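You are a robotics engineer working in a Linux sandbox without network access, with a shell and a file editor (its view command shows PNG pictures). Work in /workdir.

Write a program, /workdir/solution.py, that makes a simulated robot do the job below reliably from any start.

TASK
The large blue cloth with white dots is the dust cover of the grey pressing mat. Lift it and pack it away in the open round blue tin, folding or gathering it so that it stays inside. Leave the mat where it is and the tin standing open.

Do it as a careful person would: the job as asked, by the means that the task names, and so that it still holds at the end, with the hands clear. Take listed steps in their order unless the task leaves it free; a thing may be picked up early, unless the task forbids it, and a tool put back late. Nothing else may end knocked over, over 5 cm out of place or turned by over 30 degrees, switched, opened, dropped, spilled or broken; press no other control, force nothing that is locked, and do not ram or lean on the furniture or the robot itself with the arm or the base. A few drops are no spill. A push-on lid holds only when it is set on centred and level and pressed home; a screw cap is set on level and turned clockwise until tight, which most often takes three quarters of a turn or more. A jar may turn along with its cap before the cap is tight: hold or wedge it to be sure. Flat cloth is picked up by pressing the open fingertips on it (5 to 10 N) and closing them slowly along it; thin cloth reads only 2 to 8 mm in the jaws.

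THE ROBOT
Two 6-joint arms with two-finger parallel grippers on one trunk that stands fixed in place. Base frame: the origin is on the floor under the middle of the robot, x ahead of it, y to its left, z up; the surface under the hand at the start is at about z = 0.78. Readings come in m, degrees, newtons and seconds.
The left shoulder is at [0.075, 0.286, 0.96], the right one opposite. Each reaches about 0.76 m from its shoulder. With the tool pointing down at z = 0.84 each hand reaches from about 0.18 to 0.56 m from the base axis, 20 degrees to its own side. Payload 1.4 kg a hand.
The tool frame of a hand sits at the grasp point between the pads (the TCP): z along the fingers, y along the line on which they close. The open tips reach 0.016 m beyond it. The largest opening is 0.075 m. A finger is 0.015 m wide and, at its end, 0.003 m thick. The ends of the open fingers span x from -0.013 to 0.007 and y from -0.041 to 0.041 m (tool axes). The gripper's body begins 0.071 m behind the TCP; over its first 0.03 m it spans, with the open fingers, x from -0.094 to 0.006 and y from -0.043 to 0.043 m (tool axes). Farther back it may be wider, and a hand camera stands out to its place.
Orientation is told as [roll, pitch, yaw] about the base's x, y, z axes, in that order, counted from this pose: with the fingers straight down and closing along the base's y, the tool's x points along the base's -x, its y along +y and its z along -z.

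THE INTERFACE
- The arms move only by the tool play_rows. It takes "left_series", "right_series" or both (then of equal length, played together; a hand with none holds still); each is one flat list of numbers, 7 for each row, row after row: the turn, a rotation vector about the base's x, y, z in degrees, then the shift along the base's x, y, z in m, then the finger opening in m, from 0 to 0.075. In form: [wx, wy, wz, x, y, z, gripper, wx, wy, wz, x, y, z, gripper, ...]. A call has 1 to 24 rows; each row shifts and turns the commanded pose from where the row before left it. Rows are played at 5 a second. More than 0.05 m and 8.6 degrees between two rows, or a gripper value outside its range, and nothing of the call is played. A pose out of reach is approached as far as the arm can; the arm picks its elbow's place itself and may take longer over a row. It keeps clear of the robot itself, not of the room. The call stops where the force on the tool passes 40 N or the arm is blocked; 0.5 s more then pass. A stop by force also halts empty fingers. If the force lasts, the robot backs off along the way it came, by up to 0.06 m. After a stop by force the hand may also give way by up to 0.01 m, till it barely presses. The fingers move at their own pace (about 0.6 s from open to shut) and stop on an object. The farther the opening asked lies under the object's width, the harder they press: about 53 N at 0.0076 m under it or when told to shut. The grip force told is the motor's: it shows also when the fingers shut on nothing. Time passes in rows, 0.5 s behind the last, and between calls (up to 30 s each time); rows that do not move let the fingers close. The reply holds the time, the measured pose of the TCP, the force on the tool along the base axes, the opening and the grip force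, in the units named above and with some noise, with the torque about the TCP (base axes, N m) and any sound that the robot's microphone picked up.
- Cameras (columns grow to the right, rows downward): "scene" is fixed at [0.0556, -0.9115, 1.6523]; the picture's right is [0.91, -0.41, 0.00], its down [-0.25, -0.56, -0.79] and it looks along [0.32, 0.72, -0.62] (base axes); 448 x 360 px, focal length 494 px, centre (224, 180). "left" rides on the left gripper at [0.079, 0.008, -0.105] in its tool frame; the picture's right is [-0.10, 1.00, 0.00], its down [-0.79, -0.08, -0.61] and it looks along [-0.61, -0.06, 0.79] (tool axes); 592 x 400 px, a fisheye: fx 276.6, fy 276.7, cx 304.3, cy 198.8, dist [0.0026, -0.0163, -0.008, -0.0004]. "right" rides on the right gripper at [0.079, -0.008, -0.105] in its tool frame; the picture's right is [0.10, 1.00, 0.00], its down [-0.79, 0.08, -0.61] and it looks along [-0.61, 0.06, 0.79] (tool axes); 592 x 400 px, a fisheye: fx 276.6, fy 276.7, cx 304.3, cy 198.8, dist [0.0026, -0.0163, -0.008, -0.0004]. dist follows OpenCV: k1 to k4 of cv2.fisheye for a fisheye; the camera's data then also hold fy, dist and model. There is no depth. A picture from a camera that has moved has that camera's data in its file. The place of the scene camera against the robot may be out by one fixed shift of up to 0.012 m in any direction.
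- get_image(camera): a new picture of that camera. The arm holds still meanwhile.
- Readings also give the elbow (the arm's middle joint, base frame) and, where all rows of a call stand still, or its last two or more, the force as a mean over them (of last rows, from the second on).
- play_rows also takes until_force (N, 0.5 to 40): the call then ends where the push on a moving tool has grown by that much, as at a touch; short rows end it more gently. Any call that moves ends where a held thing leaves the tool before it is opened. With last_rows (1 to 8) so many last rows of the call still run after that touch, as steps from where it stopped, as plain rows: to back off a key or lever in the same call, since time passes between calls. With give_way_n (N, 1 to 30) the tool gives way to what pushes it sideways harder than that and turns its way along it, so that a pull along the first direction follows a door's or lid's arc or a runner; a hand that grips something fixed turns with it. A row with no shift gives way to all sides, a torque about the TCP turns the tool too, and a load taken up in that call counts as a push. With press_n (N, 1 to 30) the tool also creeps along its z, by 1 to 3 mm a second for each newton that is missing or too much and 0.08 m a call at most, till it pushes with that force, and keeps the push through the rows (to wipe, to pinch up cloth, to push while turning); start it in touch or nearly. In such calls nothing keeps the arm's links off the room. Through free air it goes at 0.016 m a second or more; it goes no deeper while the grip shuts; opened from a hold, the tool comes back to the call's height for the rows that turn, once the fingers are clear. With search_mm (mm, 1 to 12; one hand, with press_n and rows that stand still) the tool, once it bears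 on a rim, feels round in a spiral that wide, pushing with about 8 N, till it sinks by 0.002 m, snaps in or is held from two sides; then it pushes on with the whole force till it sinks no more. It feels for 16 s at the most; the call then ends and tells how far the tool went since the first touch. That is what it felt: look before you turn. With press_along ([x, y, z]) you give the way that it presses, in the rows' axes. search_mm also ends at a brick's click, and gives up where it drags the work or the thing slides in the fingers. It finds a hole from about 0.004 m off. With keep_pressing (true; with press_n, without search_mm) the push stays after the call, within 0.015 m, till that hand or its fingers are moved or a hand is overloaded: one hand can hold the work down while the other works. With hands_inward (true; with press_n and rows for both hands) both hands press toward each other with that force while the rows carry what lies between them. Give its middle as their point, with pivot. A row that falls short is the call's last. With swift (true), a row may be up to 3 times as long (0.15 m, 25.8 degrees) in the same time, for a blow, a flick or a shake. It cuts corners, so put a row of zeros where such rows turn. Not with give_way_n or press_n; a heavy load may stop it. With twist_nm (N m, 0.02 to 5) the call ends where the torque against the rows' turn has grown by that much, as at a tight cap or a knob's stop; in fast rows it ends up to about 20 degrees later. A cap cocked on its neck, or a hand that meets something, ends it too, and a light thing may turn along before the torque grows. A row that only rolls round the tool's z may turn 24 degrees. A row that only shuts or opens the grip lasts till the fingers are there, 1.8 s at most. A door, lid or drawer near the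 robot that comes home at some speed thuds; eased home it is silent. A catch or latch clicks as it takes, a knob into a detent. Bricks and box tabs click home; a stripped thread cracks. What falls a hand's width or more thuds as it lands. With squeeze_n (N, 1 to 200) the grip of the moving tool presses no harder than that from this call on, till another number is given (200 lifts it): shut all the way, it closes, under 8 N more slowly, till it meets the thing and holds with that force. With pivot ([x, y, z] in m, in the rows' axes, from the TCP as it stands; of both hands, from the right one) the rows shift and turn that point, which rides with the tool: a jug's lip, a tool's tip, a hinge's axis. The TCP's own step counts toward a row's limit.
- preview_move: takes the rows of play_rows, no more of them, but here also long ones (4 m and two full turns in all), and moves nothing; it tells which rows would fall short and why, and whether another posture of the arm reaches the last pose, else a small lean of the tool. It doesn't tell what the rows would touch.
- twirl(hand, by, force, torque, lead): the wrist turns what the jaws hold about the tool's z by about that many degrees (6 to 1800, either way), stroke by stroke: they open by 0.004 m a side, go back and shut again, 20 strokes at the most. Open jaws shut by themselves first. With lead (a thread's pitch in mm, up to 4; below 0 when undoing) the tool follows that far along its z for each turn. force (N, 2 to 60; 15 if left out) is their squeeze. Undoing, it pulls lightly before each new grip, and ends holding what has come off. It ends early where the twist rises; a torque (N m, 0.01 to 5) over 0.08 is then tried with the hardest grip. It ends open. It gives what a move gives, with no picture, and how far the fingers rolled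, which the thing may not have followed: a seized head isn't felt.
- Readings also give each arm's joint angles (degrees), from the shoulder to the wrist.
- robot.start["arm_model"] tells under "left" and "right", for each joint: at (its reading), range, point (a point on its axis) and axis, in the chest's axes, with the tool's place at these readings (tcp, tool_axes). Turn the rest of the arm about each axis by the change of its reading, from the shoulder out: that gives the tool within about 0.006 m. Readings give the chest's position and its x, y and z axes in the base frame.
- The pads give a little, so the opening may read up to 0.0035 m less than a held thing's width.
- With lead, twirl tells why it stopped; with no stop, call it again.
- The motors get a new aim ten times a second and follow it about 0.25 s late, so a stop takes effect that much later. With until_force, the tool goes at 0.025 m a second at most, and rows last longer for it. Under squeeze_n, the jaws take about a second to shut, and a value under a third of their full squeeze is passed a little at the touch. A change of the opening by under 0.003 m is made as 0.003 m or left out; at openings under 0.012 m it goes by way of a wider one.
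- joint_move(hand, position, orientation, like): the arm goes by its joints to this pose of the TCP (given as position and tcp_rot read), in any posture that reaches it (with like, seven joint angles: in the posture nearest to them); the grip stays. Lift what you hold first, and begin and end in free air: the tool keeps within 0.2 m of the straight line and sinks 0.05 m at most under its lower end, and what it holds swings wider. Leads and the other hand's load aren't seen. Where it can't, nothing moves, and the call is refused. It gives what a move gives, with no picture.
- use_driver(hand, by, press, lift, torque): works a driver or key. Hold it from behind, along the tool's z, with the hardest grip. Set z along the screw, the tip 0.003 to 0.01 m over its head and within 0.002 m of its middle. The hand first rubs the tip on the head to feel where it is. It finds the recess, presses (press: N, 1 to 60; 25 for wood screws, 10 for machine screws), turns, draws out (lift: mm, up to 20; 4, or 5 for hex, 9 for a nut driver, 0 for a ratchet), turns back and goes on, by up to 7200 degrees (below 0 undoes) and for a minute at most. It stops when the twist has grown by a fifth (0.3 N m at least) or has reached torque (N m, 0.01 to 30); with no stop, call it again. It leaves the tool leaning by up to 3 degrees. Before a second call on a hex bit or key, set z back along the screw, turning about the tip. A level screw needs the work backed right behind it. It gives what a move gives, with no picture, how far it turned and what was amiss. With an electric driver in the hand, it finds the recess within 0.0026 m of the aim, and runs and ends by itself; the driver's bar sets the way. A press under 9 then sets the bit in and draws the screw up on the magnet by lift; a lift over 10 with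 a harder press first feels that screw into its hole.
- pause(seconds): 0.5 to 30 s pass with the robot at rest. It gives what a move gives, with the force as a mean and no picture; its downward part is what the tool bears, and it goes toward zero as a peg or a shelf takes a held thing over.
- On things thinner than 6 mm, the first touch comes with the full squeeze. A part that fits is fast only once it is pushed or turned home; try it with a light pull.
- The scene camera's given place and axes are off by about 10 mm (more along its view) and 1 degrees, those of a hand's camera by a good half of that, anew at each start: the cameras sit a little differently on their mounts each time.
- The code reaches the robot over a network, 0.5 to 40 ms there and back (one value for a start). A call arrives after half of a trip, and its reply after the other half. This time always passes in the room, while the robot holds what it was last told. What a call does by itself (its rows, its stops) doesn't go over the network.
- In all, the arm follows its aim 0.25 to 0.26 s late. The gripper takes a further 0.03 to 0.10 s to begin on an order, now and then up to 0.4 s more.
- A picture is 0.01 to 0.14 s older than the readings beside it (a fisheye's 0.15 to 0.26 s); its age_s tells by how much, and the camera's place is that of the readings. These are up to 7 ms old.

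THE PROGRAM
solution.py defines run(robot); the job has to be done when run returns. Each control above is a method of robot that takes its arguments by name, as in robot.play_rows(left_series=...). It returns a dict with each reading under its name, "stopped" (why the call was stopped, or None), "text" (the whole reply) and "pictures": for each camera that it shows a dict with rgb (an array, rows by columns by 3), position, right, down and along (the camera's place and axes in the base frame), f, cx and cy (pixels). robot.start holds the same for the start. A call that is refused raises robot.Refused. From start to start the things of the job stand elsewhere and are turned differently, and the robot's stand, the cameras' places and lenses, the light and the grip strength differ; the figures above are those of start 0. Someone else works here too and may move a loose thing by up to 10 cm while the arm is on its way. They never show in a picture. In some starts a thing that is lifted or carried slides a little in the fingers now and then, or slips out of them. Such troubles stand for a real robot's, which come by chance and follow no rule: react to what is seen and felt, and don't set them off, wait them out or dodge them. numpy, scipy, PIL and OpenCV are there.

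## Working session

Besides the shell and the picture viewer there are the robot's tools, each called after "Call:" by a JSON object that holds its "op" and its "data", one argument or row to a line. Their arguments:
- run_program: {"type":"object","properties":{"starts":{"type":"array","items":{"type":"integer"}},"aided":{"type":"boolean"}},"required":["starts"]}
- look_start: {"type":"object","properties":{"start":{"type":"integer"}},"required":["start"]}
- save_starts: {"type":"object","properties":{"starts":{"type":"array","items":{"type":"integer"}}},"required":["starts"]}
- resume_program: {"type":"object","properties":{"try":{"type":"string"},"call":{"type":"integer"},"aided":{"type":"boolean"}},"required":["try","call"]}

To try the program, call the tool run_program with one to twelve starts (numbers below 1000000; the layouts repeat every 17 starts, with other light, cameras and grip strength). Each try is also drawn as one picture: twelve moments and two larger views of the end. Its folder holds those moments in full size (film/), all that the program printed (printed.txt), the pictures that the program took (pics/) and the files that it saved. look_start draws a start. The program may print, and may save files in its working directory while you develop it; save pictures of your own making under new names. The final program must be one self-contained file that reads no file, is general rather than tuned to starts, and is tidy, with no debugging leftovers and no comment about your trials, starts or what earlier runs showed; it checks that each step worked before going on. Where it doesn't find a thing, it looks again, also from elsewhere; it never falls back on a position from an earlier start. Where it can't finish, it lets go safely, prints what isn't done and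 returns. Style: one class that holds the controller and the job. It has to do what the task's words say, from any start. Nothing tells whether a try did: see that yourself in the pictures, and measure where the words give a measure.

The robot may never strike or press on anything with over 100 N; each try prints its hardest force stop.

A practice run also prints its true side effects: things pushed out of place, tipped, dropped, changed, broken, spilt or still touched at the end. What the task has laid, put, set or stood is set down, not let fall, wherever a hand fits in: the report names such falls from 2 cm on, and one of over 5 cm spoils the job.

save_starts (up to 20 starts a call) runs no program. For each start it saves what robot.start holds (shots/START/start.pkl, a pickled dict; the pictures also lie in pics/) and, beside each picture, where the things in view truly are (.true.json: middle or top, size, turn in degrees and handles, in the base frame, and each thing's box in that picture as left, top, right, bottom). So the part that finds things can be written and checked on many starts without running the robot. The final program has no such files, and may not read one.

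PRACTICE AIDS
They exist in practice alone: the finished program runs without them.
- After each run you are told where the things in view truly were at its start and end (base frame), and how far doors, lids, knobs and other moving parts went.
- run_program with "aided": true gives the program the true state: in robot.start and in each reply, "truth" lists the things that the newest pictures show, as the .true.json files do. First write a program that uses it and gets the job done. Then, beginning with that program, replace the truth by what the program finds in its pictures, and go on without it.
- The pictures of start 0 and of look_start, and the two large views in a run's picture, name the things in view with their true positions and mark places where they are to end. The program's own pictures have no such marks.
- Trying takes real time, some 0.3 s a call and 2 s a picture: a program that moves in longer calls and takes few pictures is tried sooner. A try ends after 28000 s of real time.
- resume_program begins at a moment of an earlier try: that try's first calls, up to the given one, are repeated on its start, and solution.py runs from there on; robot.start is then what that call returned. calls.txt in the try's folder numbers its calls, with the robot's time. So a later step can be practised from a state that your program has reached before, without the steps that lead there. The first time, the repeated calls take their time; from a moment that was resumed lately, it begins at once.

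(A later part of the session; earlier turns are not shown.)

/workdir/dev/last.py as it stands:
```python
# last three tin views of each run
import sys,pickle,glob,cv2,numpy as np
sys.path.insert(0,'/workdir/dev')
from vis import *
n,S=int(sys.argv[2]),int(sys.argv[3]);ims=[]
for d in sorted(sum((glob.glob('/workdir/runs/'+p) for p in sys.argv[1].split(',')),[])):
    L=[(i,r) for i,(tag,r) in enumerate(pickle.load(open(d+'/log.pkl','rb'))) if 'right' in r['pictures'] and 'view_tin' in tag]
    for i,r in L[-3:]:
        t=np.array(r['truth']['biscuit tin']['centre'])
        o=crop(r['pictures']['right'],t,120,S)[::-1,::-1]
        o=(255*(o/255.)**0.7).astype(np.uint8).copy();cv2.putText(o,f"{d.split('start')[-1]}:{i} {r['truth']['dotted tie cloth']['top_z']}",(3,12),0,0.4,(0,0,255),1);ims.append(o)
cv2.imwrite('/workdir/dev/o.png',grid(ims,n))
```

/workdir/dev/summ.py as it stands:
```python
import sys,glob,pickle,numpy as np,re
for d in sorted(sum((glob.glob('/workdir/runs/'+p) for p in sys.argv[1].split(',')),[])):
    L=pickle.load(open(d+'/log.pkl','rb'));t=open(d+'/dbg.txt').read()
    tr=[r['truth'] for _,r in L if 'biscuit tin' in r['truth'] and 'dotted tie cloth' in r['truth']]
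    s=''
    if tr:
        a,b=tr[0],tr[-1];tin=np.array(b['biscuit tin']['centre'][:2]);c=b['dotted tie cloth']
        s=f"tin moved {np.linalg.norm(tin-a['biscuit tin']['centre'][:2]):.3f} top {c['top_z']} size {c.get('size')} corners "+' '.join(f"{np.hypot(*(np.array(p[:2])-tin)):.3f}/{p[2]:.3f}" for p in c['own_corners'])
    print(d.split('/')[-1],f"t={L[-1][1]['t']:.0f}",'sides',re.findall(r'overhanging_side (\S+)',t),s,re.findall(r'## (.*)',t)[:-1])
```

Call:
{"op": "run_program", "data": {
  "starts": [81,82,83,84,85,86,87,88],
  "aided": true
}}

```text
start 81: the program ran to its end; ended at 153 s after 92 calls; force stops 0; side effects: none; picture: runs/021_start81/film.png
truly, at the start (base frame, m): dotted tie cloth middle [0.574, -0.023, 0.793], its own corners [[0.425, 0.094, 0.793], [0.429, -0.129, 0.793], [0.709, -0.128, 0.793], [0.705, 0.094, 0.796]], 100% lying open; biscuit tin middle [0.426, -0.399, 0.805], turned 15.0 degrees; paper ball middle [0.325, 0.29, 0.792], turned -38.0 degrees; paper ball middle [0.395, 0.362, 0.789], turned -83.0 degrees; pressing mat middle [0.59, -0.02, 0.786], turned -90.0 degrees
truly, at the end (base frame, m): dotted tie cloth middle [0.411, -0.391, 0.796], its own corners [[0.439, -0.341, 0.812], [0.392, -0.402, 0.786], [0.416, -0.403, 0.786], [0.486, -0.381, 0.802]], 21% lying open; biscuit tin middle [0.427, -0.4, 0.805], turned 15.0 degrees; paper ball middle [0.325, 0.29, 0.792], turned -38.0 degrees; paper ball middle [0.395, 0.362, 0.789], turned -83.0 degrees
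truly, parts that move: iron heat dial turns from 0 (shut) to 270 (open) degrees: 0 at the start, 0 to 0 on the way, 0 at the end
The cloth is packed in the tin.

start 82: the program ran to its end; ended at 156 s after 92 calls; force stops 0; side effects: none; picture: runs/021_start82/film.png
truly, at the start (base frame, m): dotted tie cloth middle [0.574, -0.023, 0.793], its own corners [[0.425, 0.094, 0.793], [0.429, -0.129, 0.793], [0.709, -0.128, 0.793], [0.705, 0.094, 0.796]], 100% lying open; biscuit tin middle [0.481, -0.411, 0.805], turned 40.0 degrees; paper ball middle [0.325, 0.29, 0.792], turned -38.0 degrees; paper ball middle [0.395, 0.362, 0.789], turned -83.0 degrees
truly, at the end (base frame, m): dotted tie cloth middle [0.477, -0.406, 0.797], its own corners [[0.423, -0.395, 0.843], [0.463, -0.359, 0.784], [0.474, -0.417, 0.785], [0.531, -0.407, 0.784]], 19% lying open; biscuit tin middle [0.481, -0.411, 0.805], turned 40.0 degrees; paper ball middle [0.325, 0.29, 0.792], turned -38.0 degrees; paper ball middle [0.395, 0.362, 0.789], turned -83.0 degrees
truly, parts that move: iron heat dial turns from 0 (shut) to 270 (open) degrees: 0 at the start, 0 to 0 on the way, 0 at the end
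The cloth is packed in the tin.

start 83: the program ran to its end; ended at 159 s after 92 calls; force stops 0; side effects: none; picture: runs/021_start83/film.png
truly, at the start (base frame, m): dotted tie cloth middle [0.524, 0.027, 0.793], its own corners [[0.375, 0.144, 0.793], [0.379, -0.079, 0.793], [0.659, -0.078, 0.793], [0.655, 0.144, 0.796]], 100% lying open; biscuit tin middle [0.459, -0.356, 0.805], turned -1.0 degrees; paper ball middle [0.275, 0.34, 0.792], turned -38.0 degrees; paper ball middle [0.346, 0.412, 0.789], turned -83.0 degrees; iron heat dial middle [0.695, 0.32, 0.865], turned to 0.0 degrees (shut 0.0, open 270.0); pressing mat middle [0.54, 0.03, 0.786], turned -90.0 degrees; iron middle [0.68, 0.32, 0.862], turned 0.0 degrees; silicone iron rest middle [0.68, 0.32, 0.783], turned -90.0 degrees
truly, at the end (base frame, m): dotted tie cloth middle [0.443, -0.349, 0.796], its own corners [[0.451, -0.419, 0.784], [0.434, -0.353, 0.785], [0.418, -0.399, 0.798], [0.482, -0.388, 0.789]], 18% lying open; biscuit tin middle [0.459, -0.356, 0.805], turned -1.0 degrees; paper ball middle [0.275, 0.34, 0.792], turned -38.0 degrees; pressing mat middle [0.54, 0.03, 0.786], turned -90.0 degrees; paper ball middle [0.346, 0.412, 0.789], turned -83.0 degrees
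truly, parts that move: iron heat dial turns from 0 (shut) to 270 (open) degrees: 0 at the start, 0 to 0 on the way, 0 at the end
The cloth is packed in the tin.

start 84: the program ran to its end; ended at 223 s after 129 calls; force stops 0; side effects: none; picture: runs/021_start84/film.png
truly, at the start (base frame, m): dotted tie cloth middle [0.575, 0.077, 0.793], its own corners [[0.425, 0.194, 0.793], [0.429, -0.029, 0.793], [0.709, -0.028, 0.793], [0.706, 0.194, 0.796]], 100% lying open; biscuit tin middle [0.455, -0.251, 0.805], turned -80.0 degrees; paper ball middle [0.325, 0.39, 0.792], turned -38.0 degrees; pressing mat middle [0.59, 0.08, 0.786], turned -90.0 degrees; paper ball middle [0.396, 0.462, 0.789], turned -83.0 degrees
truly, at the end (base frame, m): dotted tie cloth middle [0.454, -0.246, 0.796], its own corners [[0.416, -0.2, 0.784], [0.394, -0.258, 0.814], [0.419, -0.301, 0.785], [0.516, -0.252, 0.785]], 20% lying open; biscuit tin middle [0.455, -0.251, 0.805], turned -80.0 degrees; paper ball middle [0.325, 0.39, 0.792], turned -38.0 degrees; pressing mat middle [0.59, 0.08, 0.786], turned -90.0 degrees
truly, parts that move: iron heat dial turns from 0 (shut) to 270 (open) degrees: 0 at the start, 0 to 0 on the way, 0 at the end
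The cloth is packed in the tin.

start 85: the program ran to its end; ended at 156 s after 94 calls; force stops 0; side effects: none; picture: runs/021_start85/film.png
truly, at the start (base frame, m): dotted tie cloth middle [0.525, 0.077, 0.793], its own corners [[0.375, 0.194, 0.793], [0.379, -0.029, 0.793], [0.659, -0.028, 0.793], [0.656, 0.194, 0.796]], 100% lying open; biscuit tin middle [0.44, -0.302, 0.805], turned 94.0 degrees; pressing mat middle [0.54, 0.08, 0.786], turned -90.0 degrees; paper ball middle [0.275, 0.39, 0.792], turned -38.0 degrees
truly, at the end (base frame, m): dotted tie cloth middle [0.439, -0.311, 0.796], its own corners [[0.399, -0.258, 0.809], [0.386, -0.33, 0.793], [0.448, -0.294, 0.785], [0.465, -0.245, 0.812]], 20% lying open; biscuit tin middle [0.44, -0.302, 0.805], turned 94.0 degrees; paper ball middle [0.275, 0.39, 0.792], turned -38.0 degrees; pressing mat middle [0.54, 0.08, 0.786], turned -90.0 degrees; steel washer middle [0.669, -0.39, 0.782], turned 120.0 degrees
truly, parts that move: iron heat dial turns from 0 (shut) to 270 (open) degrees: 0 at the start, 0 to 0 on the way, 0 at the end
The cloth is packed in the tin.

start 86: the program ran to its end; ended at 234 s after 130 calls; force stops 0; side effects: none; picture: runs/021_start86/film.png
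truly, at the start (base frame, m): dotted tie cloth middle [0.574, 0.027, 0.793], its own corners [[0.425, 0.144, 0.793], [0.429, -0.079, 0.793], [0.709, -0.078, 0.793], [0.705, 0.144, 0.796]], 100% lying open; biscuit tin middle [0.457, -0.3, 0.805], turned 66.0 degrees; paper ball middle [0.325, 0.34, 0.792], turned -38.0 degrees; pressing mat middle [0.59, 0.03, 0.786], turned -90.0 degrees; paper ball middle [0.396, 0.412, 0.789], turned -83.0 degrees
truly, at the end (base frame, m): dotted tie cloth middle [0.445, -0.293, 0.797], its own corners [[0.504, -0.256, 0.784], [0.421, -0.334, 0.787], [0.465, -0.363, 0.784], [0.518, -0.281, 0.801]], 22% lying open; biscuit tin middle [0.457, -0.3, 0.805], turned 66.0 degrees; paper ball middle [0.325, 0.34, 0.792], turned -38.0 degrees; pressing mat middle [0.59, 0.03, 0.786], turned -90.0 degrees
truly, parts that move: iron heat dial turns from 0 (shut) to 270 (open) degrees: 0 at the start, 0 to 0 on the way, 0 at the end
The cloth is packed in the tin.

start 87: the program ran to its end; ended at 158 s after 92 calls; force stops 0; side effects: none; picture: runs/021_start87/film.png
truly, at the start (base frame, m): dotted tie cloth middle [0.575, 0.077, 0.793], its own corners [[0.425, 0.194, 0.793], [0.429, -0.029, 0.793], [0.709, -0.028, 0.793], [0.706, 0.194, 0.796]], 100% lying open; biscuit tin middle [0.479, -0.26, 0.805], turned 31.0 degrees; paper ball middle [0.325, 0.39, 0.792], turned -38.0 degrees; paper ball middle [0.396, 0.462, 0.789], turned -83.0 degrees; pressing mat middle [0.59, 0.08, 0.786], turned -90.0 degrees
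truly, at the end (base frame, m): dotted tie cloth middle [0.471, -0.252, 0.797], its own corners [[0.464, -0.212, 0.791], [0.416, -0.25, 0.833], [0.416, -0.271, 0.793], [0.495, -0.201, 0.804]], 17% lying open; biscuit tin middle [0.479, -0.26, 0.805], turned 31.0 degrees; paper ball middle [0.325, 0.39, 0.792], turned -38.0 degrees
truly, parts that move: iron heat dial turns from 0 (shut) to 270 (open) degrees: 0 at the start, 0 to 0 on the way, 0 at the end
The cloth is packed in the tin.

start 88: the program ran to its end; ended at 218 s after 129 calls; force stops 0; side effects: none; picture: runs/021_start88/film.png
truly, at the start (base frame, m): dotted tie cloth middle [0.574, 0.027, 0.793], its own corners [[0.425, 0.144, 0.793], [0.429, -0.079, 0.793], [0.709, -0.078, 0.793], [0.705, 0.144, 0.796]], 100% lying open; biscuit tin middle [0.446, -0.392, 0.805], turned -86.0 degrees; paper ball middle [0.325, 0.34, 0.792], turned -38.0 degrees; paper ball middle [0.396, 0.412, 0.789], turned -83.0 degrees
truly, at the end (base frame, m): dotted tie cloth middle [0.454, -0.392, 0.797], its own corners [[0.386, -0.413, 0.812], [0.427, -0.438, 0.815], [0.459, -0.413, 0.788], [0.455, -0.434, 0.786]], 20% lying open; biscuit tin middle [0.446, -0.392, 0.805], turned -86.0 degrees; paper ball middle [0.325, 0.34, 0.792], turned -38.0 degrees
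truly, parts that move: iron heat dial turns from 0 (shut) to 270 (open) degrees: 0 at the start, 0 to 0 on the way, 0 at the end
The cloth is packed in the tin.
```

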